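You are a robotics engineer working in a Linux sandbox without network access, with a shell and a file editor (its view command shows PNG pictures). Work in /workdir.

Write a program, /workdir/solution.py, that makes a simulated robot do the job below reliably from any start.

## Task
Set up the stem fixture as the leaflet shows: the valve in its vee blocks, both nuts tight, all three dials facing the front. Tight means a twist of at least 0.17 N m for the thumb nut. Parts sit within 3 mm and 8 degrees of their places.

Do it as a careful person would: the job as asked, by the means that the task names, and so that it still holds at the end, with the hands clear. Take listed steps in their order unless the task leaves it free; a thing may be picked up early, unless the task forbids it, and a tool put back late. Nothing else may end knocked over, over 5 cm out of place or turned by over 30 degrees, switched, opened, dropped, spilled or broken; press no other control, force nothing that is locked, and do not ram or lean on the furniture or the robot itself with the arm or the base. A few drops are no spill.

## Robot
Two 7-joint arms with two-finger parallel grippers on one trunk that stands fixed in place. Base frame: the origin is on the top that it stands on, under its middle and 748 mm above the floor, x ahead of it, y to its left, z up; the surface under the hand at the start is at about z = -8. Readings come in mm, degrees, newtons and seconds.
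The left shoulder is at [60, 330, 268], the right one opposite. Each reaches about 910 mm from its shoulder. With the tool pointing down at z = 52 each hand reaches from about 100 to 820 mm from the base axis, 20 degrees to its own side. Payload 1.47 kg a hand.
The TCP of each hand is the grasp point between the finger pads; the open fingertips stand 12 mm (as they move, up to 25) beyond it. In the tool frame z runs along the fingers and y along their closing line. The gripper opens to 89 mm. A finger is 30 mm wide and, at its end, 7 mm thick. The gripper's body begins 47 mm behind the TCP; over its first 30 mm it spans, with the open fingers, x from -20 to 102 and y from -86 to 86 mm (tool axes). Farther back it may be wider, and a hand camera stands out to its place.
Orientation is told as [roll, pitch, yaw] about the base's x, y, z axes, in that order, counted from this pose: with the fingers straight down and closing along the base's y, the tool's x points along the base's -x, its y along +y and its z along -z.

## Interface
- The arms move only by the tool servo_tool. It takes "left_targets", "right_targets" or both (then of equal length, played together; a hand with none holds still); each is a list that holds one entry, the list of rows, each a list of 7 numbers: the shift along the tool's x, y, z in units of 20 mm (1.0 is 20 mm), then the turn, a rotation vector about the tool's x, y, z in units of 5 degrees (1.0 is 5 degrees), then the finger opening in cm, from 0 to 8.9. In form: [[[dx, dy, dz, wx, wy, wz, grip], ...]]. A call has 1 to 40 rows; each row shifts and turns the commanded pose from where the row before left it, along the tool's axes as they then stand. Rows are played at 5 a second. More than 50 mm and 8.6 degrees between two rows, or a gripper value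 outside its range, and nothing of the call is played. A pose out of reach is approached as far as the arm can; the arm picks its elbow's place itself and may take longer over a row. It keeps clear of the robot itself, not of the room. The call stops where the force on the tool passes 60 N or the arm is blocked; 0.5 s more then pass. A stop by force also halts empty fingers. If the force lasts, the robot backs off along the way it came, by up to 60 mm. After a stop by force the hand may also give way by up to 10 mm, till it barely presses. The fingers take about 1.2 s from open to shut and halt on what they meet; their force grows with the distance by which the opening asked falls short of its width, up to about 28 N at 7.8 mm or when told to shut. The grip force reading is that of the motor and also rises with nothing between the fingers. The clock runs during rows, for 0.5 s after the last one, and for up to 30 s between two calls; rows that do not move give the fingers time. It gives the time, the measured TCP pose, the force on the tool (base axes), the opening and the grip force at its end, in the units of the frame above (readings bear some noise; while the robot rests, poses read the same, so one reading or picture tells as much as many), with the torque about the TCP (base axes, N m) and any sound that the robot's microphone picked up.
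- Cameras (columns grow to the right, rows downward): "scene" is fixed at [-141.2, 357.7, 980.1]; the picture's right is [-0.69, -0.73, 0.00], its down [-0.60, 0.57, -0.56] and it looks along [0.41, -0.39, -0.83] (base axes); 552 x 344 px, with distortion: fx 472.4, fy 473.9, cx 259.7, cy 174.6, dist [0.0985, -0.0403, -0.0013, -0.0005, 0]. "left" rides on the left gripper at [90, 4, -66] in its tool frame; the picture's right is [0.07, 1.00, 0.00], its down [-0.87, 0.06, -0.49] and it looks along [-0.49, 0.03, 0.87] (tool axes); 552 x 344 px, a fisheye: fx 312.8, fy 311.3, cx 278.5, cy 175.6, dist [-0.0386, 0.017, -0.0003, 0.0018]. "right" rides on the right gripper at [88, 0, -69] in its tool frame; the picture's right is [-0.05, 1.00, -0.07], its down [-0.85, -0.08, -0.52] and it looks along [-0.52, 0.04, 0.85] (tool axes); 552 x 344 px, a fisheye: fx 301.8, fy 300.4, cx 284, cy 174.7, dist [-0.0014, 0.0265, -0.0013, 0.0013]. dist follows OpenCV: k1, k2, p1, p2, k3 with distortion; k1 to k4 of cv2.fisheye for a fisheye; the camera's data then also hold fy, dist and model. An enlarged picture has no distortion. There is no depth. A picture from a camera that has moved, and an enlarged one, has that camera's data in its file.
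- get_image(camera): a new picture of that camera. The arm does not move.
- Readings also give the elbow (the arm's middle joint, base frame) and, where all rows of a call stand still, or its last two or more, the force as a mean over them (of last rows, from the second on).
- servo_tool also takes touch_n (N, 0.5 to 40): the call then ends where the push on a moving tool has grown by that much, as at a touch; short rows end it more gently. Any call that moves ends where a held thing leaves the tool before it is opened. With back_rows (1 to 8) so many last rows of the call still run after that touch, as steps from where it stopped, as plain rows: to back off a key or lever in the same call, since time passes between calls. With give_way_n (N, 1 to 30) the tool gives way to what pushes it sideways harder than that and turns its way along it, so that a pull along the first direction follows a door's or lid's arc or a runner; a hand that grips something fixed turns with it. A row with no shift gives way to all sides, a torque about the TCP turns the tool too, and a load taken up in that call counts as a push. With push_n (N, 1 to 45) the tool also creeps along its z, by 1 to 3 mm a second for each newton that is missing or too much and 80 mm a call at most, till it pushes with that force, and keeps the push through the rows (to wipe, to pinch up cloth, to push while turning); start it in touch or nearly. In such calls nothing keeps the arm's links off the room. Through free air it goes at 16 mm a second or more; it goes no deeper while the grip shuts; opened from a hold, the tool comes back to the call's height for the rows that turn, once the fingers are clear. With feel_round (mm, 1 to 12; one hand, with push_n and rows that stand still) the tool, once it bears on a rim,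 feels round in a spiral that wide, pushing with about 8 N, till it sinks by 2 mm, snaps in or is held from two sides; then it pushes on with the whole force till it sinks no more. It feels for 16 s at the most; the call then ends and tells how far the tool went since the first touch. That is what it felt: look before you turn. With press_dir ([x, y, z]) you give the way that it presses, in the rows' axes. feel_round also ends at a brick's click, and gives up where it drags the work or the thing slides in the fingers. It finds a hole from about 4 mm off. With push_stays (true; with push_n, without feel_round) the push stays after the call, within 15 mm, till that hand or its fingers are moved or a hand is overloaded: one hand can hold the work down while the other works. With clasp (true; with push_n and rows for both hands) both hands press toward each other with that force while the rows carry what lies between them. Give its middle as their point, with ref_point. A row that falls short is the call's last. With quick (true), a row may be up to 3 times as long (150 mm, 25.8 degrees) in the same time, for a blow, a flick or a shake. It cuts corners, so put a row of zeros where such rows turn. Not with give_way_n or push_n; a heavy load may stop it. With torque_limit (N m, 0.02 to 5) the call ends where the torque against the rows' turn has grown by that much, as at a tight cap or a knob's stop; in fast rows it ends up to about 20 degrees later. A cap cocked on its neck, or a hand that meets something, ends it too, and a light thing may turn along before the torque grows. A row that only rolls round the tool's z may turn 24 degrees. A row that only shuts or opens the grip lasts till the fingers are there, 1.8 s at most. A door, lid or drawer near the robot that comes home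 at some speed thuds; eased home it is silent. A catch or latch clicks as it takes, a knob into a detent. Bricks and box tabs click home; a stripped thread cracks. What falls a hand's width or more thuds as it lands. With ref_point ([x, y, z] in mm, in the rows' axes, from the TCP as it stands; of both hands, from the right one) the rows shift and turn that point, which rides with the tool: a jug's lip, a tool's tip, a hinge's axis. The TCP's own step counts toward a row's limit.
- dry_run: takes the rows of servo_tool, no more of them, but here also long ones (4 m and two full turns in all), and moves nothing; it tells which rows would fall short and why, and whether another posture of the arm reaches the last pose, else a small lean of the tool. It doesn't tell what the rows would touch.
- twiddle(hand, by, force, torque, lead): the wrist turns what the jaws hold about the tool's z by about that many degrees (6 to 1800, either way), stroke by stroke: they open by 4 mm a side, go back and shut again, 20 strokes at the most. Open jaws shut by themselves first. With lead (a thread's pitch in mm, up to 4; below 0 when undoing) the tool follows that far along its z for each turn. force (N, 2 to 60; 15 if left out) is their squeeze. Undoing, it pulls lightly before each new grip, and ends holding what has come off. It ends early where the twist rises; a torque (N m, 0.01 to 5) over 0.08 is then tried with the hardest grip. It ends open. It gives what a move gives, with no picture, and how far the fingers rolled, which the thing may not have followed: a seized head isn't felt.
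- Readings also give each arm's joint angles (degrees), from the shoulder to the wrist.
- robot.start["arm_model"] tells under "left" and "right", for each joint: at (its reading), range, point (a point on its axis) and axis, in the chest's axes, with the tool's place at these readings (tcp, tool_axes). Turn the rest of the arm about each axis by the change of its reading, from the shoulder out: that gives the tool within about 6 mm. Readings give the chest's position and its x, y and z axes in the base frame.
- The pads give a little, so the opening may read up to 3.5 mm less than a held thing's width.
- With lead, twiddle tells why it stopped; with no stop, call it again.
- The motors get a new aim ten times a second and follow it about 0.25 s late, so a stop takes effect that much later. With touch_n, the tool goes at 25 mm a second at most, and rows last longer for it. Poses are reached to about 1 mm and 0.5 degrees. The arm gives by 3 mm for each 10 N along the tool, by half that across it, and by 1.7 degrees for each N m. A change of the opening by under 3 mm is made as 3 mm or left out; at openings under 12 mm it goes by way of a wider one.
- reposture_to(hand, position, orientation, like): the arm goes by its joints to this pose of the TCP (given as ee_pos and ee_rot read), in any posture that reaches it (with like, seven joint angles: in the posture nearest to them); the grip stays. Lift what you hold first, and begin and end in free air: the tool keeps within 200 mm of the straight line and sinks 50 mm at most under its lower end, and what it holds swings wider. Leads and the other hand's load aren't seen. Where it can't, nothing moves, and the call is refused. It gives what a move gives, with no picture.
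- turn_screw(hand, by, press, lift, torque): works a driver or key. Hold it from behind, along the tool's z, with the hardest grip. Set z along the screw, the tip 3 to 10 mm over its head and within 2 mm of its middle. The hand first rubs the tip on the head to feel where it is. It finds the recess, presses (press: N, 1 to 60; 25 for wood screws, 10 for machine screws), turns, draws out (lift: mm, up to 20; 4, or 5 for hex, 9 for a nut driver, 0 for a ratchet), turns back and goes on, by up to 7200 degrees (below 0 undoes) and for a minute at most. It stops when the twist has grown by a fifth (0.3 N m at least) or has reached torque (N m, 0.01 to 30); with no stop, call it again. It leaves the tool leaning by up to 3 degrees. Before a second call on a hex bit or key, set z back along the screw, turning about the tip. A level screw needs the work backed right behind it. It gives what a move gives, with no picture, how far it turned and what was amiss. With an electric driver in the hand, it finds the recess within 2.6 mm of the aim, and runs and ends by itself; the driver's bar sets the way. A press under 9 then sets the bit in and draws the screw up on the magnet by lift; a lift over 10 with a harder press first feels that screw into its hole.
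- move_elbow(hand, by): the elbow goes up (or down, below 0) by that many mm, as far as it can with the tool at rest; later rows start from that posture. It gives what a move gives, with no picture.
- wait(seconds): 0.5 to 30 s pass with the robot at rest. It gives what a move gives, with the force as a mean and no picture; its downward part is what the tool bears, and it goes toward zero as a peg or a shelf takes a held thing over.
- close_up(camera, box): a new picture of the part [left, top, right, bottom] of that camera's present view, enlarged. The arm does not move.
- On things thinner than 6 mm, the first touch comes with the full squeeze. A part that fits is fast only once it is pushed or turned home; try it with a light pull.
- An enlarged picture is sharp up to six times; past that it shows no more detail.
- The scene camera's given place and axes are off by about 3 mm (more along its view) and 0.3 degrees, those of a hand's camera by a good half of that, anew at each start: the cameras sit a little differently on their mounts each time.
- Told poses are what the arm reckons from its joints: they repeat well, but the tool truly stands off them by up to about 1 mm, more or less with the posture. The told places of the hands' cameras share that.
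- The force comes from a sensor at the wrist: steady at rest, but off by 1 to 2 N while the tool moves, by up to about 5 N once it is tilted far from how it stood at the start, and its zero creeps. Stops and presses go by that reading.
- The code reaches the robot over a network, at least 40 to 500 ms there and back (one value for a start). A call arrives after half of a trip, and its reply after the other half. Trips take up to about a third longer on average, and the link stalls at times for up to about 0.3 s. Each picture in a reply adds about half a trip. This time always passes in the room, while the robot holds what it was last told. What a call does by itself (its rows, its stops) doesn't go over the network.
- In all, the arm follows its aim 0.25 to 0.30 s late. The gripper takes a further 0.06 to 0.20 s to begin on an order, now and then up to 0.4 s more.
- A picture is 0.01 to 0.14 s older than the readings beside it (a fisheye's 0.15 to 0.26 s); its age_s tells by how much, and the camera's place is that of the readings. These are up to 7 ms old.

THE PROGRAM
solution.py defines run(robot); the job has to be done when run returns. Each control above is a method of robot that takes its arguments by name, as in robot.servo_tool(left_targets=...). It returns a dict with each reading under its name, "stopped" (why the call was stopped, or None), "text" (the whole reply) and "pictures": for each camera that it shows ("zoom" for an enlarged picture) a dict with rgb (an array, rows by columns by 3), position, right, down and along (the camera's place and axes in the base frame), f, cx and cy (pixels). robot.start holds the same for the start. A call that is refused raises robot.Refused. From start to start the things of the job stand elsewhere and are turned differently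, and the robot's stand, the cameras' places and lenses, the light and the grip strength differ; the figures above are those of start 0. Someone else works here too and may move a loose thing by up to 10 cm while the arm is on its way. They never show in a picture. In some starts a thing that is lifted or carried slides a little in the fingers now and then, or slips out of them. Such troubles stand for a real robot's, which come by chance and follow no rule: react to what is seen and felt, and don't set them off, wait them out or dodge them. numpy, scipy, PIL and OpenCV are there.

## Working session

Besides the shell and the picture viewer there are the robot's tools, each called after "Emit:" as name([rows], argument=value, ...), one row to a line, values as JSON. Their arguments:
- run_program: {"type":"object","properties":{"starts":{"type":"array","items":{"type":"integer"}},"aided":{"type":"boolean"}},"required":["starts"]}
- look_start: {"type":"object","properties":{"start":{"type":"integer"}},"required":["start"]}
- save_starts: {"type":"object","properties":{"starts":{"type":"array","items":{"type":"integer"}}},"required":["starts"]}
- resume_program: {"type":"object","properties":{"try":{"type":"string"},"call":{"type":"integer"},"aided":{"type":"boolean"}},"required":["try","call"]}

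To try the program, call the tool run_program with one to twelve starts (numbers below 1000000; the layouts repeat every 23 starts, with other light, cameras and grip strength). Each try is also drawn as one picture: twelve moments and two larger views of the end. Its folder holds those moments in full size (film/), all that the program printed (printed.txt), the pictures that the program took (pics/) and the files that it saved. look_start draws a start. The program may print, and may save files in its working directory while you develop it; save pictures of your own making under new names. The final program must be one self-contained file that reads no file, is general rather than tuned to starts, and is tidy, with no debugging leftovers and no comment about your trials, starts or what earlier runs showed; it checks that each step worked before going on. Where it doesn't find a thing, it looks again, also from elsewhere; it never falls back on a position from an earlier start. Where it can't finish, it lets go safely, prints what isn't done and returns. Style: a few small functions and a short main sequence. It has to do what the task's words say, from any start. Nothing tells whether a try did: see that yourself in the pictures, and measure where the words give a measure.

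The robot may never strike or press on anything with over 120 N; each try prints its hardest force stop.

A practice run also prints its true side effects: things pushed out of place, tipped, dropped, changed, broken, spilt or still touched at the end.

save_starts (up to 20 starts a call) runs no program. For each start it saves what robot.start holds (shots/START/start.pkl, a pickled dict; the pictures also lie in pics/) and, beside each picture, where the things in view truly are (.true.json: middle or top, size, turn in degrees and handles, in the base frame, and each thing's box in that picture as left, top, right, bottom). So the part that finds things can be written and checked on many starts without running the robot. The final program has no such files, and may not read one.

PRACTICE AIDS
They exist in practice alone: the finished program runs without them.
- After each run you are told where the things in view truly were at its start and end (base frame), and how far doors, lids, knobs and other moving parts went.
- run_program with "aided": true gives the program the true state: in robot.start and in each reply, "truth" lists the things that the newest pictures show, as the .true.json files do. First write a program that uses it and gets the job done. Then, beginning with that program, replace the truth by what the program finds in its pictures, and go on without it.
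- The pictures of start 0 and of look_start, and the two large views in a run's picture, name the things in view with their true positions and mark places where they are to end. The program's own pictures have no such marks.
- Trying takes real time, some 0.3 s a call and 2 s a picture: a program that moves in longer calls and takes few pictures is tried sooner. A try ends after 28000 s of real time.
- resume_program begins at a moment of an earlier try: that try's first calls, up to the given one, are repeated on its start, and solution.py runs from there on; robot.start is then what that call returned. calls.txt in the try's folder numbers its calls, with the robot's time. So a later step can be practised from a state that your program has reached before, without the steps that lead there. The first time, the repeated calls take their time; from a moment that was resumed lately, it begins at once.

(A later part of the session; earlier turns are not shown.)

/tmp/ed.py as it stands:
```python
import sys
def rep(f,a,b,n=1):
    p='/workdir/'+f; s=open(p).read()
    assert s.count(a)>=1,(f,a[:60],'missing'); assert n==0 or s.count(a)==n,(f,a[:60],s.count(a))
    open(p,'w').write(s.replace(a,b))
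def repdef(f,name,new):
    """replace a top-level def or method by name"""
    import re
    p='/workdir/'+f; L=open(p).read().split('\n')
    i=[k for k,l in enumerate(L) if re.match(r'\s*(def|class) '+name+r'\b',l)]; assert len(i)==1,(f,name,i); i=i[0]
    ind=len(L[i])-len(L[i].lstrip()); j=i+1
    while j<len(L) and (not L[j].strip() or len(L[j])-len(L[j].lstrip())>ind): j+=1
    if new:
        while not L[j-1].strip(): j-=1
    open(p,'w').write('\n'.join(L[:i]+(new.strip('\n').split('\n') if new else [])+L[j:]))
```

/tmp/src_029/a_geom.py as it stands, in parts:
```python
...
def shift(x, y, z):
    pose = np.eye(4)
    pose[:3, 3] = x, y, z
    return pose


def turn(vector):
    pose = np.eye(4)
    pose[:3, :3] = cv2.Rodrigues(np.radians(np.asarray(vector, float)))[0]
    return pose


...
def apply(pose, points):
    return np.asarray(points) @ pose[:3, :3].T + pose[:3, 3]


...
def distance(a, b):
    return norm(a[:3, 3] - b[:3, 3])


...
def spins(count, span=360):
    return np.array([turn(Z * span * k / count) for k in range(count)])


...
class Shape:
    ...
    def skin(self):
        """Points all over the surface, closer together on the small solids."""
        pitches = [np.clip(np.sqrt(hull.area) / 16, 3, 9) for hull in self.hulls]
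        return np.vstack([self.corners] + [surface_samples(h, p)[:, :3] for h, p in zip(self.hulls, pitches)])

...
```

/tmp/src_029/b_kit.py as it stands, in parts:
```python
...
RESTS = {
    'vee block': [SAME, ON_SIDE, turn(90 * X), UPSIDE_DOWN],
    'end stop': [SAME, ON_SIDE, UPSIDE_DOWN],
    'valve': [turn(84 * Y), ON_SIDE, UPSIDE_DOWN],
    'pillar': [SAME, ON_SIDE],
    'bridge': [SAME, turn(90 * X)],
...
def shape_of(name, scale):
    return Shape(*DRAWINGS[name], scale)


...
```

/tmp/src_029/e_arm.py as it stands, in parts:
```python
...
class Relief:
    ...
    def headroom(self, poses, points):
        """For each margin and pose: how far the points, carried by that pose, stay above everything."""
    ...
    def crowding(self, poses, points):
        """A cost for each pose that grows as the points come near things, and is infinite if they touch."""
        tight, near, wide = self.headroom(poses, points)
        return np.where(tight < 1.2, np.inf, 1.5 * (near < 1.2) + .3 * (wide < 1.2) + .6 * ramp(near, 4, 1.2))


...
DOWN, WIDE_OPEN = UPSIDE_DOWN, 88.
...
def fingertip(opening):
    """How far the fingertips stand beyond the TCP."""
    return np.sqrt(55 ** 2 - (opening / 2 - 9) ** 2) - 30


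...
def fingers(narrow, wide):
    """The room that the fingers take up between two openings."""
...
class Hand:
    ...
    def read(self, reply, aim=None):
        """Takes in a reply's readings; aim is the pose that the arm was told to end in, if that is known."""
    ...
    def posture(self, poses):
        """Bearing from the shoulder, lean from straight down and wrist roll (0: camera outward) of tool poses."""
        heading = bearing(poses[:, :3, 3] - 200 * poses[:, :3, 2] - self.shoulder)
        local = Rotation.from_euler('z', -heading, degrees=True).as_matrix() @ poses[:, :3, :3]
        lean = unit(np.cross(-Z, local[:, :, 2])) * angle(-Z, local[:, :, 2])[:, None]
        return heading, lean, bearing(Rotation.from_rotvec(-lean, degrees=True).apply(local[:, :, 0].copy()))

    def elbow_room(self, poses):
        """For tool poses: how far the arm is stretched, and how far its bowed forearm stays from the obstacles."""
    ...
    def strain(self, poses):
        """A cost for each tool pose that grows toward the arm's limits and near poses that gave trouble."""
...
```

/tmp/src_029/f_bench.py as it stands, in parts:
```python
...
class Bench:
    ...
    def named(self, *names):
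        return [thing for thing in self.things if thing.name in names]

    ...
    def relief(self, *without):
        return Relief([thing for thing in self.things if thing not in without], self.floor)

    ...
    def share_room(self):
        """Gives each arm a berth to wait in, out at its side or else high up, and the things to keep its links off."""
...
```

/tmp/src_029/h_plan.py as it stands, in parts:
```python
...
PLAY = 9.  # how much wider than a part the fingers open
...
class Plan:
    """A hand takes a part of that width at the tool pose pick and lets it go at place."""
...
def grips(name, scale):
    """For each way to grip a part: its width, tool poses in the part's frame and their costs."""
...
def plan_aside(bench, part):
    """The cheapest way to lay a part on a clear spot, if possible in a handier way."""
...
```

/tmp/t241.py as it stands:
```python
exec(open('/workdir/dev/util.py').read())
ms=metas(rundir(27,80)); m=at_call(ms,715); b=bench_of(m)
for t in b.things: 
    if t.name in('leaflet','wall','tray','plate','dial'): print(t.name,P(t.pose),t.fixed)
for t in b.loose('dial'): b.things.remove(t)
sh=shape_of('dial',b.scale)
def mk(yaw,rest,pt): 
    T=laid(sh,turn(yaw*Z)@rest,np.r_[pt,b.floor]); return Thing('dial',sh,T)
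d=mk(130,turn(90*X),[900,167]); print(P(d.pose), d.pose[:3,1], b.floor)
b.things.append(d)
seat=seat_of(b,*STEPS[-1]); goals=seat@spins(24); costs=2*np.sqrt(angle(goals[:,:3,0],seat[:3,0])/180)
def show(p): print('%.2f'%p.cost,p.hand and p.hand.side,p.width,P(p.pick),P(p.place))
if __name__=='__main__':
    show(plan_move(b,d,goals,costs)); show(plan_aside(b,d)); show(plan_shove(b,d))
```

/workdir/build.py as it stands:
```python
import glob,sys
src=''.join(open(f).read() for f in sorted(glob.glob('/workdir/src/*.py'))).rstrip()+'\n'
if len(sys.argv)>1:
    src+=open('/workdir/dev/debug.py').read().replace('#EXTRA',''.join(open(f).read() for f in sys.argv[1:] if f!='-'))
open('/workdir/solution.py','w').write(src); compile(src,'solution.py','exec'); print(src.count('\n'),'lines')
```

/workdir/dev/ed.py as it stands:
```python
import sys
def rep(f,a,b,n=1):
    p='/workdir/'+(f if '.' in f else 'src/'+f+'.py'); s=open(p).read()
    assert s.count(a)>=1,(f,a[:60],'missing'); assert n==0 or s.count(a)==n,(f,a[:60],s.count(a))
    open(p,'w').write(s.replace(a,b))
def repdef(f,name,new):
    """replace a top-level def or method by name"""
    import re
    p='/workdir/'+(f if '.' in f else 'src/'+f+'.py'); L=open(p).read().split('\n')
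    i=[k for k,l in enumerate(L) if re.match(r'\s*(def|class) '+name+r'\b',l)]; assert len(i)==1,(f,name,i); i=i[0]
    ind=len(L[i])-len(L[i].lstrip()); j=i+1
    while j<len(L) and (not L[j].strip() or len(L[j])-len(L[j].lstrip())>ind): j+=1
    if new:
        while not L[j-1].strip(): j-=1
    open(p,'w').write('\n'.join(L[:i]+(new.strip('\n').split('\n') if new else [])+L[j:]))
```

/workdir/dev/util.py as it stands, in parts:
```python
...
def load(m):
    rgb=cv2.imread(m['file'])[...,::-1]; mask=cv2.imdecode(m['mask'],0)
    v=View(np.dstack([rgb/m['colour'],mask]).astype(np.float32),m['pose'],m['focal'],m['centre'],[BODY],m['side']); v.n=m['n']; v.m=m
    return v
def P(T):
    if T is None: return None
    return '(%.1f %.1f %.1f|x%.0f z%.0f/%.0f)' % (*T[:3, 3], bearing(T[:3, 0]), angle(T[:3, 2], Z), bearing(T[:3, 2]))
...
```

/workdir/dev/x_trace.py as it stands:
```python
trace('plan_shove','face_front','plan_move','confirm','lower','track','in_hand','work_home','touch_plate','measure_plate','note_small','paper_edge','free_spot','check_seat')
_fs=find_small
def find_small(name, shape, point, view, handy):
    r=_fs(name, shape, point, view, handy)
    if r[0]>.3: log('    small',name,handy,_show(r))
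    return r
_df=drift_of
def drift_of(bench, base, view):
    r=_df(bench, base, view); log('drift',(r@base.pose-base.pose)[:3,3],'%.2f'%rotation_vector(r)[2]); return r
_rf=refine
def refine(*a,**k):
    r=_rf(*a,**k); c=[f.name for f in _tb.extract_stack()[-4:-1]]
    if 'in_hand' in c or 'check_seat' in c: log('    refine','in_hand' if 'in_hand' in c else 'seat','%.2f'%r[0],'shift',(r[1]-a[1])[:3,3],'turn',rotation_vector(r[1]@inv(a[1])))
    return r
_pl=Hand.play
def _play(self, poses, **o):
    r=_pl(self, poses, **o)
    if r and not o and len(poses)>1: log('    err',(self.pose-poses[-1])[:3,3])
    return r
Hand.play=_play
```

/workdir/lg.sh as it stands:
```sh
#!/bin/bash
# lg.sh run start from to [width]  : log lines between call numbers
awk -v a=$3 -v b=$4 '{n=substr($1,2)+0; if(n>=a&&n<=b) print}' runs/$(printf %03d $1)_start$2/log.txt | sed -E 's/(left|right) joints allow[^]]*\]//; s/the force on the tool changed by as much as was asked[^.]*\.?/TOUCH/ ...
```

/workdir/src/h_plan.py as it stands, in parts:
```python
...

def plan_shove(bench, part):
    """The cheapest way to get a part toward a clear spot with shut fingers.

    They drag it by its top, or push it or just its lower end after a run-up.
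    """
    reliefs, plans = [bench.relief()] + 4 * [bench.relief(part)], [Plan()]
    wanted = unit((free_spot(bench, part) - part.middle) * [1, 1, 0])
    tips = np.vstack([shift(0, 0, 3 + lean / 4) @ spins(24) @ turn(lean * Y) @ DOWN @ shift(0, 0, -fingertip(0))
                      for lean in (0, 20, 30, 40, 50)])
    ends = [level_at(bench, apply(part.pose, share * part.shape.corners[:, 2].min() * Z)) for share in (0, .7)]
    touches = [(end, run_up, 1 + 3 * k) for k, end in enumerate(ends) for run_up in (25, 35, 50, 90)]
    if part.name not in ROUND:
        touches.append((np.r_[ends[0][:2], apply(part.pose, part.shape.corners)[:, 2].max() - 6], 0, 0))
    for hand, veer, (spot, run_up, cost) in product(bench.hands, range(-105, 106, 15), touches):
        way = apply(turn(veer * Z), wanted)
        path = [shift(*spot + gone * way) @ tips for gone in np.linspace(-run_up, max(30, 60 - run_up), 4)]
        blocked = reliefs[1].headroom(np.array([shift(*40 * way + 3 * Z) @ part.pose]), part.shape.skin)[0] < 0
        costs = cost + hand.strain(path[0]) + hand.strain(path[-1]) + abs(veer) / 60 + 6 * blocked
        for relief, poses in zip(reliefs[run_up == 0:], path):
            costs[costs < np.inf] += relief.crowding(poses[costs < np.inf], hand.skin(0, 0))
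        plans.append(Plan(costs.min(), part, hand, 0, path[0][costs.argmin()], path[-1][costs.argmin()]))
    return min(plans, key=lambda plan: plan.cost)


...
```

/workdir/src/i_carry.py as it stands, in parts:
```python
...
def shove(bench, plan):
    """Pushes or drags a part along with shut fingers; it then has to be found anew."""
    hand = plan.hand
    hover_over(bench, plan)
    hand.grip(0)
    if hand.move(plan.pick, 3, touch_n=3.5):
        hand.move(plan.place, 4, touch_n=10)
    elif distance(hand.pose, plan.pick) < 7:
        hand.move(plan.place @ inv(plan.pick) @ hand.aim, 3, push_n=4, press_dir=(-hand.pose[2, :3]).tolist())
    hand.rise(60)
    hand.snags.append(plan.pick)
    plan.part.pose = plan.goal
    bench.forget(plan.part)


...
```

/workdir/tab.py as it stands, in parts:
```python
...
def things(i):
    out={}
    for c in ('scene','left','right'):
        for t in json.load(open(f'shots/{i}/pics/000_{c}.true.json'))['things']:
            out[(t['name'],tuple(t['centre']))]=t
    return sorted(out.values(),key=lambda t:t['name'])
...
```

```bash
cd /workdir && J=1 ./lg.sh 27 80 711 800 200 | grep -vE 'refine| err | pic |track|small|free_spot' | head -70
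```

```text
[711] check_seat [dial(536.7 -34.1 106.4|x-4 z0/-104) 2] -> None cpu 2.1
[711] face_front [dial(536.7 -34.1 106.4|x-4 z0/-104) (536.7 -34.1 106.4|x-4 z0/-104)] -> True cpu 2.1
[711] STEP 15 dial 43.0
[711] plan_move [dial(915.9 167.3 6.9|x135 z90/45) <(24, 4, 4)> <(24,)>] -> [inf None None 0.00 None None]
[711] plan_move [dial(915.9 167.3 6.9|x135 z90/45) <(24, 4, 4)> <(24,)>] -> [inf None None 0.00 None None]
[711] plan_move [dial(915.9 167.3 6.9|x135 z90/45) <(48, 4, 4)> [0.00 0.00 0.00 0.00 0.00 0.00]] -> [inf None None 0.00 None None] cpu 2.1
[713] . l 5 [597.9 -19.4 203.4] [-15 15 148] F [-0.7 -2.5 -0.5] w 87.6 J [63 28 -31 92 -2 49 8] 
[714] . l 5 [717.7 57.2 154.3] [-12 29 163] F [-0.3 -2.6 -0.5] w 87.6 J [51 40 -32 91 4 28 14] 
[715] . l 5 [804.8 142.7 106.3] [-7 41 176] F [-0.5 -2.8 -0.8] w 87.6 J [39 53 -30 84 10 11 18] 
[719] . l 6 [815.3 152.5 116.8] [-17 31 153] F [0.1 -2.4 -0.8] w 87.6 J [28 51 -19 77 4 21 -5] 
[720] . l reposture_to {'position': [815.3, 152.5, 116.8], 'orientation': [-16.9, 30.9, 152.7], 'like': [36.68, 50.8, -40.0, 77.1, 24.7, 21.0, -5.2]} [814.8 152.2 116.6] [-17 31 153] F [0. -2.5 -0.5] 
[722] confirm [dial(914.6 166.6 5.9|x135 z90/45) [v101 v102]] -> None cpu 3.1
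[722] plan_move [dial(914.6 166.6 5.9|x135 z90/45) <(24, 4, 4)> <(24,)>] -> [inf None None 0.00 None None]
[724] . l 6 [803.4 142.6 105. ] [-6 40 177] F [-0.2 -2.9 -0.8] w 87.6 J [44 56 -36 84 27 13 6] 
[728] . l 6 [814.8 150.8 115.7] [-18 31 152] F [-0.1 -2.7 -0.8] w 87.6 J [36 54 -29 76 19 22 -14] 
[730] confirm [dial(914.7 166.9 5.9|x135 z90/45) [v103 v104]] -> None cpu 3.3
[730] plan_move [dial(914.7 166.9 5.9|x135 z90/45) <(48, 4, 4)> [0.00 0.00 0.00 0.00 0.00 0.00]] -> [inf None None 0.00 None None] cpu 2.2
[730] plan_shove [dial(914.7 166.9 5.9|x135 z90/45)] -> [10.45 dial(914.7 166.9 5.9|x135 z90/45) left 0 (896.7 162.1 39.7|x15 z130/15) (838.4 148.0 39.7|x15 z130/15)]
[734] . l 5 [869.8 157.5 102.6] [-9 44 179] F [0.1 -2.6 -0.8] w 87.6 J [37 70 -41 60 24 21 16] 
[735] . l 3 [896.3 161.7 89.8] [0 50 -165] F [0.2 -2.8 -0.5] w 87.6 J [34 81 -49 46 25 22 35] 
[736] . l 1 [896.2 161.7 89.6] [0 50 -165] F [0.4 -2.9 -0.9] w 0.0 J [34 81 -49 47 25 22 35] 
[737] . l 17 {'touch_n': 3.5} [897.4 161.7 41.8] [0 50 -165] F [1. -2.3 2.1] w 0.0 J [32 88 -50 40 24 21 40] 
[738] . l 16 {'touch_n': 10} [840. 148.2 41.9] [0 50 -165] F [1.2 -2.9 3.9] w 0.0 J [47 77 -48 70 30 8 32] 
[739] . l 3 [839.5 148.4 97.5] [0 50 -165] F [0.4 -2.9 -0.7] w 0.0 J [48 70 -49 74 29 12 30] 
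[741] . l 5 [786. 159.6 219. ] [8 40 -159] F [-0.1 -2.8 -0.9] w 87.9 J [53 45 -49 88 27 23 22] 
[742] . l 6 [717.5 172.8 314.9] [15 28 -154] F [-0.5 -2.5 -0.9] w 87.9 J [60 26 -55 92 24 41 22] 
[746] plan_move [dial(855.4 151.7 8.4|x134 z86/45) <(24, 4, 4)> <(24,)>] -> [inf None None 0.00 None None]
[746] plan_move [dial(855.4 151.7 8.4|x134 z86/45) <(24, 4, 4)> <(24,)>] -> [inf None None 0.00 None None]
[746] plan_move [dial(855.4 151.7 8.4|x134 z86/45) <(48, 4, 4)> [0.00 0.00 0.00 0.00 0.00 0.00]] -> [7.20 dial(855.4 151.7 8.4|x134 z86/45) left 37.01 (847.2 148.1 33.0|x50 z138/36) (269.0 -5.2 31.2|x
[746] plan_move [dial(274.9 -8.6 6.0|x60 z90/-30) <(24, 4, 4)> <(24,)>] -> [8.69 dial(274.9 -8.6 6.0|x60 z90/-30) left 37.01 (280.4 -18.2 27.1|x120 z127/120) (633.6 -21.7 116.1|x20 z133/-106)]
[748] . l 5 [740.4 153.5 231.1] [17 30 -153] F [-0.2 -2. -0.7] w 87.9 J [54 34 -46 95 32 30 19] 
[749] . l 4 [756.1 140.3 118.9] [18 30 -152] F [0. -2.5 -0.9] w 87.9 J [47 45 -35 94 43 17 13] 
[753] . l 4 [768.6 134.6 126.8] [12 26 -155] F [-0.2 -2.2 -1.2] w 87.9 J [47 50 -40 84 36 31 20] 
[755] confirm [dial(856.1 151.8 5.9|x134 z90/44) [v108 v109]] -> None cpu 2.9
[755] plan_move [dial(856.1 151.8 5.9|x134 z90/44) <(48, 4, 4)> [0.00 0.00 0.00 0.00 0.00 0.00]] -> [inf None None 0.00 None None] cpu 2.0
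[755] plan_shove [dial(856.1 151.8 5.9|x134 z90/44)] -> [5.45 dial(856.1 151.8 5.9|x134 z90/44) left 0 (843.9 151.8 40.1|x-0 z150/-0) (785.6 137.8 40.1|x-0 z150/-0)]
[759] . l 6 [843.4 151.7 90.1] [0 30 180] F [-0.6 -2.1 -0.8] w 87.9 J [31 65 -32 58 31 35 3] 
[760] . l 1 [843.3 151.4 90.1] [0 30 180] F [-0.5 -2.6 -0.9] w 0.0 J [31 65 -32 58 31 35 3] 
[761] . l 17 {'touch_n': 3.5} [844.4 151.3 43.3] [0 30 180] F [-0.3 -1.9 -0.3] w 0.0 J [30 70 -30 56 31 32 3] @17 TOUCH
[762] . l 20 {'push_n': 4, 'press_dir': [-0.5, 0.0, 0.87]} [787. 137.3 43.2] [0 30 180] F [0.4 -1.5 4. ] w 0.0 J [39 58 -30 79 33 21 0] 
[763] . l 3 [785.1 137.8 98. ] [0 30 180] F [-0.2 -2.2 -1.2] w 0.0 J [40 52 -32 81 30 26 1] 
[765] . l 5 [748.4 171.9 220.7] [7 27 -177] F [-0.4 -2.3 -1. ] w 87.6 J [40 33 -34 89 28 37 -2] 
[766] . l 6 [700. 211.7 318.5] [17 24 -173] F [-0.2 -1.9 -1.4] w 87.6 J [39 17 -37 94 29 48 -6] 
[771] plan_move [dial(799.1 137.5 6.9|x133 z90/44) <(24, 4, 4)> <(24,)>] -> [inf None None 0.00 None None]
[771] plan_move [dial(799.1 137.5 6.9|x133 z90/44) <(24, 4, 4)> <(24,)>] -> [inf None None 0.00 None None]
[771] plan_move [dial(799.1 137.5 6.9|x133 z90/44) <(48, 4, 4)> [0.00 0.00 0.00 0.00 0.00 0.00]] -> [5.48 dial(799.1 137.5 6.9|x133 z90/44) left 37.01 (793.1 137.0 30.0|x15 z141/11) (272.6 2.6 29.3|x-
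[771] plan_move [dial(277.2 0.0 6.0|x90 z90/-0) <(24, 4, 4)> <(24,)>] -> [9.20 dial(277.2 0.0 6.0|x90 z90/-0) right 37.01 (286.8 5.6 27.1|x-150 z127/-150) (631.1 -59.3 116.1|x-28 z133/98)]
[773] . l 5 [716.1 175.1 238.7] [8 24 172] F [-0.1 -1.9 -0.7] w 87.6 J [38 26 -31 93 29 42 -16] 
[774] . l 4 [726. 146.4 132.2] [1 23 160] F [-0.5 -1.8 -0.7] w 87.6 J [37 37 -26 93 33 33 -26] 
[778] . l 4 [738.6 138.7 138. ] [-1 17 160] F [-0.9 -1.8 -0.5] w 87.6 J [36 43 -29 80 28 46 -20] 
[780] confirm [dial(798.5 137.7 6.0|x135 z90/45) [v114 v115]] -> None cpu 3.5
[780] plan_move [dial(798.5 137.7 6.0|x135 z90/45) <(48, 4, 4)> [0.00 0.00 0.00 0.00 0.00 0.00]] -> [5.44 dial(798.5 137.7 6.0|x135 z90/45) left 37.01 (793.4 136.3 29.2|x15 z143/15) (272.6 2.6 29.3|x-
[784] . l 5 [776. 137.5 110.3] [-4 29 -178] F [-0.1 -1.9 -0.2] w 87.6 J [46 53 -39 81 27 30 9] 
[785] . l 3 [793. 135.9 77.6] [0 38 -165] F [-0.5 -2.1 -0.7] w 87.6 J [50 62 -44 80 29 21 25] 
[787] confirm [dial(798.5 137.5 6.0|x135 z90/45) [v114 v115 v116]] -> None cpu 3.3
[788] . l 1 [792.8 136. 77.3] [0 37 -165] F [-0.4 -2.3 -0.7] w 45.6 J [50 62 -44 80 29 21 25] 
[789] . l 1 [793.1 135.7 72. ] [0 38 -165] F [-0.3 -2.5 -0.5] w 45.6 J [50 63 -44 80 30 21 25] 
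[790] . l 11 {'touch_n': 4} [792.9 135.5 28.6] [0 38 -165] F [0. -2.1 -0.5] w 45.6 J [49 68 -43 78 32 18 25] 
[791] . l 1 [792.9 135.7 28.5] [0 38 -165] F [-0.1 -2.1 -0.7] w 35.1 J [49 68 -43 78 32 18 25] 
[792] . l 3 [792.6 135.5 48.8] [0 38 -165] F [-0.3 -2.1 -1.2] w 35.1 J [49 66 -44 79 32 19 24] 
[794] . l 6 [675.9 52.2 116.3] [0 38 -175] F [0. -2.3 -1.5] w 35.1 J [72 46 -48 106 27 13 22] 
[795] . l 5 [525.1 -6.9 184.7] [0 38 173] F [-0.1 -2.3 -1.5] w 35.1 J [113 29 -74 129 20 12 23] 
[796] . l 6 [377.5 -18.7 97.3] [0 37 160] F [-0.6 -2.4 -1.6] w 35.1 J [131 25 -70 152 21 -8 26] 
[797] . l 6 [271.4 2.7 48.8] [0 38 150] F [-0.2 -2.2 -1.7] w 35.1 J [139 25 -61 166 21 -24 34] 
[799] in_hand [[5.44 dial(277.1 -0.4 26.6|x89 z90/-1) left 37.01 (793.5 136.1 29.3|x15 z143/15) (272.6 2.6 29.3|x-30 z142/-30)] v117 (-9.1 -0.3 21.4|x-115 z58/-36)] -> [(-8.8 0.0 21.7|x-114 z58/-35) T
[800] . l 1 [271.7 2.8 48.9] [1 38 151] F [-0.4 -2. -1.7] w 35.1 J [138 25 -61 166 21 -24 34] 
```

```bash
cd /workdir && cat > /tmp/t241b.py <<'E'
__name__='x'
exec(open('/tmp/t241.py').read())
h=b.hands[0]; relief=b.relief(d)
# grips
for width,tools,c in grips('dial',b.scale):
    picks=d.pose@tools
    ok=picks[:,2,2]<-np.cos(np.radians(80))
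    picks=picks[ok]; c=c[ok]
    if not len(picks): continue
    cr=relief.crowding(picks,fingers(round(width),round(width+PLAY)).skin)
    body=relief.headroom(picks,h.body.skin[::3])[2]
    st,room=h.elbow_room(picks); tilt=norm(h.posture(picks)[1],axis=1)
    g=np.flatnonzero(np.isfinite(cr)&(body>4))
    if len(g):
        k=g[np.argsort(st[g])[:2]]
        for j in k: print('w%.0f'%width,P(picks[j]),'st %.0f room %.0f tilt %.0f body %.0f cr %.1f c %.1f'%(st[j],room[j],tilt[j],body[j],cr[j],c[j]))
print('drag')
for lean in (20,30,40,50,60):
    tips=shift(0, 0, 3 + lean / 4) @ spins(24) @ turn(lean * Y) @ DOWN @ shift(0, 0, -fingertip(0))
    poses=shift(*d.pose[:2,3],apply(d.pose,sh.corners)[:,2].max()-6)@tips
    st,room=h.elbow_room(poses); cr=relief.crowding(poses,h.skin(0,0))
    for j in np.argsort(st)[:5]: print(lean,P(poses[j]),'st %.0f room %.0f cr %.1f strain %.1f'%(st[j],room[j],cr[j],h.strain(poses[j:j+1])[0]))
E
python3 /tmp/t241b.py
```

```text
plate (579.0 -36.9 -2.8|x-4 z0/-104) True
leaflet (594.3 197.4 -6.5|x-4 z0/-104) True
wall (594.3 197.4 -6.5|x-4 z0/-104) True
tray (887.6 -3.4 -2.8|x-0 z0/10) True
dial (536.7 -34.1 106.4|x-4 z0/-104) True
dial (579.0 -36.9 106.4|x-4 z0/-104) True
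dial (915.9 167.3 6.9|x135 z90/45) False
(913.2 178.0 6.0|x130 z90/40) [-0. -0.  1.] -2.8116360112170637
w37 (902.8 169.3 26.6|x40 z135/40) st 694 room 70 tilt 45 body 10 cr 0.9 c 1.1
w37 (905.5 171.6 30.1|x40 z135/40) st 695 room 70 tilt 45 body 14 cr 0.3 c 1.3
w37 (900.4 167.3 29.6|x-140 z165/40) st 742 room 62 tilt 15 body 4 cr 0.0 c 2.2
w37 (904.1 170.4 30.9|x-140 z165/40) st 745 room 61 tilt 15 body 7 cr 0.0 c 1.8
w37 (904.7 176.5 33.6|x10 z142/10) st 661 room 42 tilt 38 body 4 cr 0.0 c 3.0
w37 (899.8 175.7 29.5|x10 z150/10) st 674 room 46 tilt 30 body 11 cr 0.1 c 2.6
w37 (907.4 162.4 29.6|x-110 z165/70) st 780 room 69 tilt 15 body 4 cr 0.0 c 2.9
w37 (909.1 166.9 30.9|x-110 z165/70) st 781 room 68 tilt 15 body 6 cr 0.0 c 2.5
w37 (908.5 165.3 29.5|x70 z150/70) st 778 room 82 tilt 30 body 33 cr 0.1 c 2.6
w37 (910.0 169.3 32.0|x70 z150/70) st 778 room 81 tilt 30 body 41 cr 0.0 c 2.6
w37 (899.8 175.7 29.5|x-170 z150/10) st 674 room 46 tilt 30 body 9 cr 0.1 c 2.6
w37 (904.0 176.4 32.0|x-170 z150/10) st 678 room 46 tilt 30 body 11 cr 0.0 c 2.6
w37 (911.0 178.4 29.7|x-10 z150/-10) st 678 room 31 tilt 30 body 8 cr 0.0 c 2.0
w37 (898.4 180.6 29.2|x-10 z157/-10) st 688 room 37 tilt 23 body 14 cr 0.1 c 3.1
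w37 (913.2 183.0 34.5|x-90 z150/-90) st 778 room 19 tilt 30 body 67 cr 0.0 c 3.4
w37 (913.2 181.5 31.9|x-90 z150/-90) st 778 room 19 tilt 30 body 64 cr 0.0 c 2.5
w37 (913.2 183.0 34.5|x90 z150/-90) st 778 room 19 tilt 30 body 24 cr 0.0 c 3.4
w37 (913.2 181.5 31.9|x90 z150/-90) st 778 room 19 tilt 30 body 22 cr 0.0 c 2.5
w37 (906.9 179.1 34.2|x170 z172/170) st 817 room 49 tilt 8 body 17 cr 0.0 c 3.2
w37 (911.4 178.4 30.6|x170 z172/170) st 822 room 48 tilt 8 body 16 cr 0.0 c 2.2
w7 (878.6 149.1 29.7|x40 z142/40) st 686 room 80 tilt 38 body 11 cr 0.2 c 4.4
w7 (879.8 150.0 27.7|x40 z142/40) st 687 room 79 tilt 38 body 9 cr 0.6 c 4.3
w7 (873.1 144.4 26.7|x-140 z172/40) st 739 room 65 tilt 8 body 17 cr 0.3 c 4.4
w7 (876.9 147.6 27.4|x-140 z172/40) st 742 room 64 tilt 8 body 17 cr 0.1 c 4.1
drag
20 (905.1 180.2 39.5|x-15 z160/-15) st 703 room 38 cr 0.0 strain inf
20 (904.9 178.0 39.5|x-0 z160/-0) st 704 room 45 cr 0.0 strain inf
20 (906.0 182.2 39.5|x-30 z160/-30) st 708 room 31 cr 0.0 strain inf
20 (905.1 175.9 39.5|x15 z160/15) st 711 room 53 cr 0.0 strain inf
20 (907.3 183.9 39.5|x-45 z160/-45) st 719 room 26 cr 0.0 strain inf
30 (901.4 181.2 40.2|x-15 z150/-15) st 668 room 30 cr 2.4 strain inf
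30 (901.0 178.0 40.2|x-0 z150/-0) st 669 room 41 cr 0.3 strain inf
30 (902.7 184.1 40.2|x-30 z150/-30) st 675 room 22 cr 0.3 strain inf
30 (901.4 174.9 40.2|x15 z150/15) st 679 room 52 cr 0.0 strain inf
30 (904.6 186.6 40.2|x-45 z150/-45) st 690 room 10 cr inf strain inf
40 (898.1 182.1 40.2|x-15 z140/-15) st 640 room 40 cr inf strain inf
40 (897.6 178.0 40.2|x-0 z140/-0) st 642 room 58 cr inf strain 6.5
40 (899.7 185.8 40.2|x-30 z140/-30) st 648 room 10 cr inf strain inf
40 (898.1 174.0 40.2|x15 z140/15) st 654 room 48 cr 2.4 strain inf
40 (902.1 189.1 40.2|x-45 z140/-45) st 667 room -2 cr inf strain inf
50 (895.2 182.8 39.8|x-15 z130/-15) st 623 room 36 cr inf strain inf
50 (894.6 178.0 39.8|x-0 z130/-0) st 625 room 52 cr inf strain 6.6
50 (897.1 187.3 39.8|x-30 z130/-30) st 631 room 17 cr inf strain inf
50 (895.2 173.2 39.8|x15 z130/15) st 636 room 76 cr inf strain 5.3
50 (900.0 191.2 39.8|x-45 z130/-45) st 651 room -19 cr inf strain inf
60 (892.9 183.5 38.8|x-15 z120/-15) st 618 room 26 cr inf strain inf
60 (892.1 178.0 38.8|x-0 z120/-0) st 618 room 33 cr inf strain inf
60 (895.0 188.5 38.8|x-30 z120/-30) st 621 room -8 cr inf strain inf
60 (892.9 172.6 38.8|x15 z120/15) st 626 room 69 cr inf strain 5.9
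60 (898.3 192.9 38.8|x-45 z120/-45) st 641 room -20 cr inf strain inf
```

```bash
cd /workdir && python3 - <<'E'
exec(open('dev/ed.py').read())
rep('h_plan','''    tips = np.vstack([shift(0, 0, 3 + lean / 4) @ spins(24) @ turn(lean * Y) @ DOWN @ shift(0, 0, -fingertip(0))
                      for lean in (0, 20, 30, 40, 50)])
''','''    tips = np.vstack([spins(24) @ on_tiptoe(*turns) for turns in product((0, 20, 30, 40, 50), (0, -40, 40, -80, 80))])
''')
rep('h_plan','''def plan_shove(bench, part):''','''def on_tiptoe(lean, roll):
    """The tool pose, leaning and rolled by so much, whose shut fingertips are just over the origin."""
    pose = turn(lean * Y) @ DOWN @ turn(roll * Z) @ shift(0, 0, -fingertip(0))
    return shift(0, 0, 3 - apply(pose, np.vstack(fingers(0, 0).solids[:4]))[:, 2].min()) @ pose


def plan_shove(bench, part):''')
rep('h_plan','[:, 2].max() - 6], 0, 0))','[:, 2].max() - 8], 0, 0))')
rep('i_carry','elif distance(hand.pose, plan.pick) < 7:','elif distance(hand.pose, plan.pick) < 9:')
E
cat > /tmp/t241c.py <<'E'
__name__='x'
exec(open('/tmp/t241.py').read())
t=time.time(); show(plan_shove(b,d)); print(time.time()-t)
ck=pickle.load(open('/workdir/runs/027_start80/ck711.pkl','rb')); print([(n,s) for n,T,f,s in ck['things'] if n=='leaflet'])
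E
python3 /tmp/t241c.py | tail -3
```

```text
8.11 left 0 (895.2 173.2 32.6|x-69 z130/15) (837.1 158.1 32.6|x-69 z130/15)
1.1313800811767578
[('leaflet', np.float64(1.0875))]
```

```bash
cd /workdir && cat > /tmp/t241d.py <<'E'
__name__='x'
exec(open('/tmp/t241.py').read())
b.named('leaflet')[0].shape=shape_of('leaflet',1.0875); b.share_room()
b.things.remove(d); rng=np.random.default_rng(int(sys.argv[1])); rel=b.relief(); n=0
while n<40:
    p=rng.uniform([740,-300],[960,260]); yaw=rng.uniform(0,360)
    far=min(norm(np.r_[p,6]-h.shoulder) for h in b.hands)
    if far>915 or far<820: continue
    k=rng.integers(4); d=mk(yaw,RESTS['dial'][k],p)
    if rel.headroom(np.array([shift(0,0,1)@d.pose]),sh.skin)[1,0]<0: continue
    n+=1; b.things.append(d)
    a=plan_aside(b,d); s=plan_shove(b,d) if not a.hand else Plan()
    print(p.round(),'yaw %.0f rest %d far %.0f'%(yaw,k,far),'aside %.1f shove %.1f'%(a.cost,s.cost),P(s.pick) or '', '' if s.pick is None else (s.place-s.pick)[:2,3].round(),flush=True)
    b.things.remove(d)
E
(python3 /tmp/t241d.py 1 > /tmp/o1.txt & python3 /tmp/t241d.py 2 > /tmp/o2.txt; wait); cat /tmp/o1.txt /tmp/o2.txt | grep "aside inf"; cat /tmp/o1.txt /tmp/o2.txt | grep -c "aside [0-9]"
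```

```text
[875. 214.] yaw 14 rest 3 far 864 aside inf shove 5.4 (864.0 193.0 34.4|x-67 z140/15) [-50. -34.]
[898. 168.] yaw 101 rest 3 far 893 aside inf shove 8.3 (897.3 166.5 32.6|x-69 z130/15) [-58. -15.]
[922. 196.] yaw 238 rest 1 far 911 aside inf shove 6.8 (895.1 177.1 57.6|x-38 z130/15) [-60.  -2.]
[ 909. -181.] yaw 299 rest 0 far 901 aside inf shove 5.4 (899.3 -200.7 56.9|x15 z130/15) [-58.  16.]
[ 894. -228.] yaw 135 rest 0 far 880 aside inf shove 3.9 (866.6 -220.4 58.0|x15 z140/15) [-56.  20.]
[867. 244.] yaw 279 rest 0 far 853 aside inf shove 7.1 (856.0 220.0 54.2|x-52 z140/30) [-37. -47.]
[ 845. -229.] yaw 80 rest 0 far 834 aside inf shove 2.7 (832.7 -216.2 58.0|x15 z140/15) [-56.  22.]
[ 852. -219.] yaw 258 rest 0 far 842 aside inf shove 2.7 (833.9 -239.6 58.0|x15 z140/15) [-56.  21.]
[888. 173.] yaw 338 rest 3 far 882 aside inf shove 4.6 (865.7 157.3 38.8|x-48 z140/-0) [-58. -16.]
[913. 213.] yaw 241 rest 3 far 900 aside inf shove 8.5 (881.9 211.5 32.6|x-54 z130/30) [-50. -33.]
[919. 249.] yaw 71 rest 2 far 901 aside inf shove inf  
[ 897. -179.] yaw 116 rest 1 far 889 aside inf shove 4.5 (874.2 -167.7 58.0|x15 z140/15) [-58.  16.]
[900. 186.] yaw 18 rest 3 far 891 aside inf shove 7.0 (887.1 164.9 32.6|x-69 z130/15) [-60.  -1.]
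[862. 219.] yaw 1 rest 3 far 851 aside inf shove 5.4 (847.0 197.3 34.4|x-67 z140/15) [-39. -46.]
[899. 151.] yaw 98 rest 1 far 897 aside inf shove 5.6 (881.4 167.4 58.5|x-48 z140/-0) [-60.   2.]
[917. 197.] yaw 326 rest 2 far 905 aside inf shove inf  
[846. 141.] yaw 129 rest 1 far 850 aside inf shove 3.0 (820.3 153.8 58.5|x-48 z140/-0) [-60.   2.]
[879. 249.] yaw 264 rest 3 far 864 aside inf shove inf  
[923. 201.] yaw 98 rest 1 far 911 aside inf shove 12.1 (902.5 212.7 52.4|x-69 z130/15) [-51. -32.]
[871. 183.] yaw 158 rest 1 far 864 aside inf shove 3.8 (839.6 189.1 54.2|x-82 z140/-0) [-51. -31.]
[875. 164.] yaw 179 rest 3 far 872 aside inf shove 4.7 (857.3 176.8 32.6|x-69 z130/15) [-58. -15.]
[ 862. -276.] yaw 107 rest 1 far 845 aside inf shove 2.8 (841.8 -260.6 58.0|x-0 z140/-0) [-55.  25.]
[ 875. -140.] yaw 327 rest 1 far 877 aside inf shove 4.9 (873.8 -153.2 58.0|x15 z140/15) [-60.  -2.]
[ 875. -252.] yaw 92 rest 0 far 860 aside inf shove 3.6 (859.1 -235.2 58.0|x-0 z140/-0) [-56.  23.]
[865. 238.] yaw 256 rest 0 far 852 aside inf shove 6.6 (847.6 214.0 54.2|x-52 z140/30) [-37. -47.]
[902. 194.] yaw 40 rest 1 far 892 aside inf shove 7.8 (896.9 199.9 52.4|x-69 z130/15) [-57. -17.]
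[847. 199.] yaw 88 rest 0 far 840 aside inf shove 8.3 (834.4 208.0 54.2|x-52 z140/30) [-27. -54.]
[871. 254.] yaw 347 rest 3 far 856 aside inf shove 11.5 (856.5 226.1 34.4|x-37 z140/45) [-23. -55.]
[ 902. -199.] yaw 108 rest 1 far 892 aside inf shove 4.7 (882.2 -187.3 58.0|x15 z140/15) [-57.  18.]
[911. 169.] yaw 126 rest 0 far 905 aside inf shove 5.4 (883.8 177.6 57.6|x-38 z130/15) [-58. -15.]
[ 848. -261.] yaw 112 rest 1 far 834 aside inf shove 2.7 (826.6 -245.1 58.0|x-0 z140/-0) [-55.  24.]
[919. 214.] yaw 294 rest 0 far 906 aside inf shove 9.1 (907.9 193.9 57.6|x-38 z130/15) [-57. -19.]
[844. 176.] yaw 277 rest 2 far 841 aside inf shove 4.3 (845.8 174.3 38.8|x-33 z140/15) [-57. -17.]
[ 912. -271.] yaw 196 rest 2 far 893 aside inf shove 5.2 (897.7 -287.1 37.1|x-0 z130/-0) [-55.  23.]
[885. 194.] yaw 158 rest 0 far 876 aside inf shove 4.4 (854.1 196.0 54.2|x-67 z140/15) [-51. -32.]
[865. 171.] yaw 61 rest 1 far 862 aside inf shove 4.3 (858.5 181.1 58.5|x-33 z140/15) [-58. -16.]
[874. 222.] yaw 224 rest 3 far 862 aside inf shove 12.2 (851.4 223.5 34.4|x-37 z140/45) [-25. -54.]
[892. 244.] yaw 35 rest 0 far 877 aside inf shove inf  
[911. 242.] yaw 213 rest 0 far 895 aside inf shove 7.3 (880.9 223.2 52.4|x-54 z130/30) [-49. -35.]
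[847. 177.] yaw 250 rest 0 far 843 aside inf shove 3.1 (825.7 161.2 58.5|x-48 z140/-0) [-51. -32.]
[909. 184.] yaw 169 rest 1 far 901 aside inf shove 5.0 (875.2 182.2 57.6|x-38 z130/15) [-58. -16.]
39
```

Emit:
save_starts(starts=[149,172,195,218,264,287,310,333,356,379,402,425,448,471,494,517])

```text
shots/149: start.pkl, pics/000_scene.true.json, pics/000_right.true.json, pics/000_left.true.json
shots/172: start.pkl, pics/000_scene.true.json, pics/000_right.true.json, pics/000_left.true.json
shots/195: start.pkl, pics/000_scene.true.json, pics/000_right.true.json, pics/000_left.true.json
shots/218: start.pkl, pics/000_scene.true.json, pics/000_right.true.json, pics/000_left.true.json
shots/264: start.pkl, pics/000_scene.true.json, pics/000_right.true.json, pics/000_left.true.json
shots/287: start.pkl, pics/000_scene.true.json, pics/000_right.true.json, pics/000_left.true.json
shots/310: start.pkl, pics/000_scene.true.json, pics/000_right.true.json, pics/000_left.true.json
shots/333: start.pkl, pics/000_scene.true.json, pics/000_right.true.json, pics/000_left.true.json
shots/356: start.pkl, pics/000_scene.true.json, pics/000_right.true.json, pics/000_left.true.json
shots/379: start.pkl, pics/000_scene.true.json, pics/000_right.true.json, pics/000_left.true.json
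shots/402: start.pkl, pics/000_scene.true.json, pics/000_right.true.json, pics/000_left.true.json
shots/425: start.pkl, pics/000_scene.true.json, pics/000_right.true.json, pics/000_left.true.json
shots/448: start.pkl, pics/000_scene.true.json, pics/000_right.true.json, pics/000_left.true.json
shots/471: start.pkl, pics/000_scene.true.json, pics/000_right.true.json, pics/000_left.true.json
shots/494: start.pkl, pics/000_scene.true.json, pics/000_right.true.json, pics/000_left.true.json
shots/517: start.pkl, pics/000_scene.true.json, pics/000_right.true.json, pics/000_left.true.json
```

```bash
cd /workdir && head -c 600 shots/149/pics/000_scene.true.json; cat > /tmp/dl.py <<'E'
import json,sys,numpy as np
for s in sys.argv[1:]:
    j=json.load(open(f'/workdir/shots/{s}/pics/000_scene.true.json')); j=j if isinstance(j,list) else j.get('things',j)
    o=[]
    for t in j:
        if 'dial' in t['name']:
            c=np.array(t['centre']); far=min(np.linalg.norm(c-[60,y,268]) for y in(330,-330))
            o.append('(%.0f %.0f %.0f t%.0f far %.0f)'%(*c,t.get('tilt',-1),far))
    print(s,*o)
E
echo; python3 /tmp/dl.py 103 126 149 172 195 218 264 287 310 333 356 379 402 425 448 471 494 517
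```

```text
{"time_s": 0.0, "things": [{"name": "vee block", "centre": [485.0, -132.0, 13.0], "size": [18.0, 39.0, 31.0], "yaw": -24.0, "tilt": 0, "foot_top_z": [-3.0, 29.0], "box": [288, 206, 307, 227]}, {"name": "end stop", "centre": [243.0, -145.0, 16.0], "size": [18.0, 18.0, 37.0], "yaw": 146.0, "tilt": 0, "foot_top_z": [-3.0, 34.0], "box": [268, 290, 279, 311]}, {"name": "spacer pillar", "centre": [476.0, 58.0, 22.0], "size": [18.0, 18.0, 49.0], "yaw": -149.0, "tilt": 0, "foot_top_z": [-3.0, 46.0], "box": [214, 190, 223, 211]}, {"name": "vee block", "centre": [350.0, -47.0, 13.0], "size": [18.0, 39.0
103 (643 -148 6 t90 far 665) (877 126 6 t90 far 882) (706 24 6 t90 far 761)
126 (672 -141 6 t90 far 692) (878 144 6 t90 far 879) (671 56 6 t90 far 719)
149 (617 -136 6 t90 far 645) (991 204 6 t90 far 975) (674 118 6 t90 far 700)
172 (614 -134 6 t90 far 643) (903 167 6 t90 far 898) (656 94 6 t90 far 692)
195 (627 -137 6 t90 far 654) (904 180 6 t90 far 896) (670 71 6 t90 far 713)
218 (629 -142 10 t75 far 652) (869 123 6 t90 far 875) (644 91 6 t90 far 683)
264 (571 -158 6 t90 far 599) (931 138 10 t75 far 928) (661 95 6 t90 far 696)
287 (537 -190 6 t90 far 562) (898 166 6 t90 far 893) (652 109 6 t90 far 684)
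310 (611 -126 6 t90 far 643) (898 140 6 t90 far 898) (642 89 6 t90 far 682)
333 (676 -155 6 t90 far 692) (861 132 6 t90 far 866) (695 28 6 t90 far 750)
356 (602 -133 6 t90 far 633) (924 130 6 t90 far 925) (647 87 6 t90 far 687)
379 (656 -126 6 t90 far 682) (884 158 6 t90 far 882) (668 60 6 t90 far 715)
402 (540 -190 6 t90 far 564) (924 163 6 t90 far 918) (647 92 6 t90 far 685)
425 (603 -131 6 t90 far 635) (893 156 6 t90 far 890) (677 54 6 t90 far 725)
448 (506 -155 6 t90 far 546) (912 164 6 t90 far 907) (667 88 6 t90 far 704)
471 (622 -126 10 t75 far 651) (908 155 6 t90 far 905) (647 84 6 t90 far 688)
494 (645 -145 6 t90 far 667) (868 134 6 t90 far 872) (686 61 6 t90 far 730)
517 (565 -142 6 t90 far 599) (916 140 10 t75 far 914) (661 111 10 t75 far 690)
```

```bash
cd /workdir && cat > /tmp/t241e.py <<'E'
__name__='x'
exec(open('/tmp/t241.py').read())
import json
b.named('leaflet')[0].shape=shape_of('leaflet',1.0875); b.share_room()
b.things.remove(d); ims=[]
for s in (103,126,149,172,195,218,264,287,310,333,356,379,402,425,448,471,494,517):
    j=json.load(open(f'/workdir/shots/{s}/pics/000_scene.true.json'))['things']
    t=max((t for t in j if 'dial' in t['name']),key=lambda t:t['centre'][0])
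    im=cv2.imread(f'/workdir/shots/{s}/pics/000_scene.png'); x0,y0,x1,y1=t['box']; cx,cy=(x0+x1)//2,(y0+y1)//2
    for k in ((2,3) if t['tilt']>85 else (0,1)):
      for yaw in ([t['yaw']] if k>1 else [t['yaw']+180*k]):
        d=mk(yaw,RESTS['dial'][k],t['centre'][:2]); b.things.append(d)
        a=plan_aside(b,d); p=plan_shove(b,d) if not a.hand else Plan()
        print(s,t['centre'],k,P(d.pose),'aside %.1f shove %.1f'%(a.cost,p.cost),P(p.pick) or '', '' if p.pick is None else (p.place-p.pick)[:2,3].round(),flush=True)
        b.things.remove(d)
E
python3 /tmp/t241e.py | tail -n +9
```

```text
103 [877.0, 126.0, 6.0] 2 (861.6 118.5 5.9|x116 z90/-154) aside inf shove 4.2 (846.5 122.5 38.2|x-15 z140/-15) [-60.   4.]
103 [877.0, 126.0, 6.0] 3 (892.4 133.5 6.0|x116 z90/26) aside 10.8 shove inf  
126 [878.0, 144.0, 6.0] 2 (864.3 133.7 5.9|x127 z90/-143) aside 9.2 shove inf  
126 [878.0, 144.0, 6.0] 3 (891.7 154.3 6.0|x127 z90/37) aside 11.1 shove inf  
149 [991.0, 204.0, 6.0] 2 (988.0 220.9 5.9|x10 z90/100) aside inf shove inf  
149 [991.0, 204.0, 6.0] 3 (994.0 187.1 6.0|x10 z90/-80) aside inf shove inf  
172 [903.0, 167.0, 6.0] 2 (888.6 157.6 5.9|x123 z90/-147) aside inf shove 5.2 (873.0 157.6 38.8|x-48 z140/-0) [-58. -15.]
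172 [903.0, 167.0, 6.0] 3 (917.4 176.4 6.0|x123 z90/33) aside inf shove 8.7 (899.5 171.5 32.6|x-69 z130/15) [-58. -15.]
195 [904.0, 180.0, 6.0] 2 (890.1 169.9 5.9|x126 z90/-144) aside inf shove 5.4 (872.2 165.1 32.6|x-69 z130/15) [-58. -16.]
195 [904.0, 180.0, 6.0] 3 (917.9 190.1 6.0|x126 z90/36) aside inf shove 9.0 (899.9 185.3 32.6|x-69 z130/15) [-58. -16.]
218 [869.0, 123.0, 6.0] 2 (855.3 112.7 5.9|x127 z90/-143) aside inf shove 4.5 (839.7 112.7 38.2|x-0 z140/-0) [-57.  19.]
218 [869.0, 123.0, 6.0] 3 (882.7 133.3 6.0|x127 z90/37) aside 10.5 shove inf  
264 [931.0, 138.0, 10.0] 0 (915.8 144.7 15.8|x156 z75/156) aside inf shove 7.2 (897.2 144.7 57.6|x-53 z130/-0) [-59. -12.]
264 [931.0, 138.0, 10.0] 1 (946.1 131.2 15.8|x156 z75/-24) aside inf shove inf  
287 [898.0, 166.0, 6.0] 2 (885.9 153.9 5.9|x135 z90/-135) aside 11.7 shove inf  
287 [898.0, 166.0, 6.0] 3 (910.1 178.1 6.0|x135 z90/45) aside inf shove 7.7 (892.2 173.3 32.6|x-69 z130/15) [-58. -15.]
310 [898.0, 140.0, 6.0] 2 (887.0 126.8 5.9|x140 z90/-130) aside inf shove 5.3 (868.4 126.8 37.1|x-0 z130/-0) [-60.   3.]
310 [898.0, 140.0, 6.0] 3 (909.0 153.2 6.0|x140 z90/50) aside inf shove 6.9 (891.1 148.3 37.1|x15 z130/15) [-59. -13.]
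333 [861.0, 132.0, 6.0] 2 (847.8 121.0 5.9|x130 z90/-140) aside inf shove 3.9 (832.3 121.0 38.2|x-0 z140/-0) [-60.   3.]
333 [861.0, 132.0, 6.0] 3 (874.2 143.0 6.0|x130 z90/40) aside 8.5 shove inf  
356 [924.0, 130.0, 6.0] 2 (941.1 131.2 5.9|x-86 z90/4) aside inf shove inf  
356 [924.0, 130.0, 6.0] 3 (906.9 128.8 6.0|x-86 z90/-176) aside inf shove 7.5 (888.9 124.0 37.8|x68 z130/15) [-60.   4.]
379 [884.0, 158.0, 6.0] 2 (868.7 150.2 5.9|x117 z90/-153) aside 8.1 shove inf  
379 [884.0, 158.0, 6.0] 3 (899.3 165.8 6.0|x117 z90/27) aside 10.2 shove inf  
402 [924.0, 163.0, 6.0] 2 (907.7 157.7 5.9|x108 z90/-162) aside inf shove 7.0 (889.7 152.9 37.8|x68 z130/15) [-60.   1.]
402 [924.0, 163.0, 6.0] 3 (940.3 168.3 6.0|x108 z90/18) aside inf shove 20.4 (885.8 180.5 24.9|x-82 z140/-0) [ -1. -60.]
425 [893.0, 156.0, 6.0] 2 (878.8 146.4 5.9|x124 z90/-146) aside 10.2 shove inf  
425 [893.0, 156.0, 6.0] 3 (907.2 165.6 6.0|x124 z90/34) aside inf shove 7.1 (889.3 160.8 32.6|x-69 z130/15) [-58. -14.]
448 [912.0, 164.0, 6.0] 2 (896.0 170.2 5.9|x69 z90/159) aside inf shove 5.8 (878.0 165.3 32.6|x-69 z130/15) [-58. -15.]
448 [912.0, 164.0, 6.0] 3 (928.0 157.8 6.0|x69 z90/-21) aside inf shove 16.4 (892.2 198.7 24.9|x-67 z140/15) [-33. -56.]
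471 [908.0, 155.0, 6.0] 2 (891.1 152.0 5.9|x100 z90/-170) aside 9.8 shove inf  
471 [908.0, 155.0, 6.0] 3 (924.9 158.0 6.0|x100 z90/10) aside 10.9 shove inf  
494 [868.0, 134.0, 6.0] 2 (851.3 129.8 5.9|x104 z90/-166) aside 8.8 shove inf  
494 [868.0, 134.0, 6.0] 3 (884.7 138.2 6.0|x104 z90/14) aside 9.4 shove inf  
517 [916.0, 140.0, 10.0] 0 (904.1 128.4 15.8|x-136 z75/-136) aside inf shove 5.6 (885.5 128.4 57.6|x-53 z130/-0) [-59. -13.]
517 [916.0, 140.0, 10.0] 1 (928.0 151.5 15.8|x-136 z75/44) aside inf shove 9.0 (909.4 151.5 57.6|x-53 z130/-0) [-60.   3.]
```

```bash
cd /workdir && python3 build.py dev/x_trace.py
```

```text
2031 lines
```

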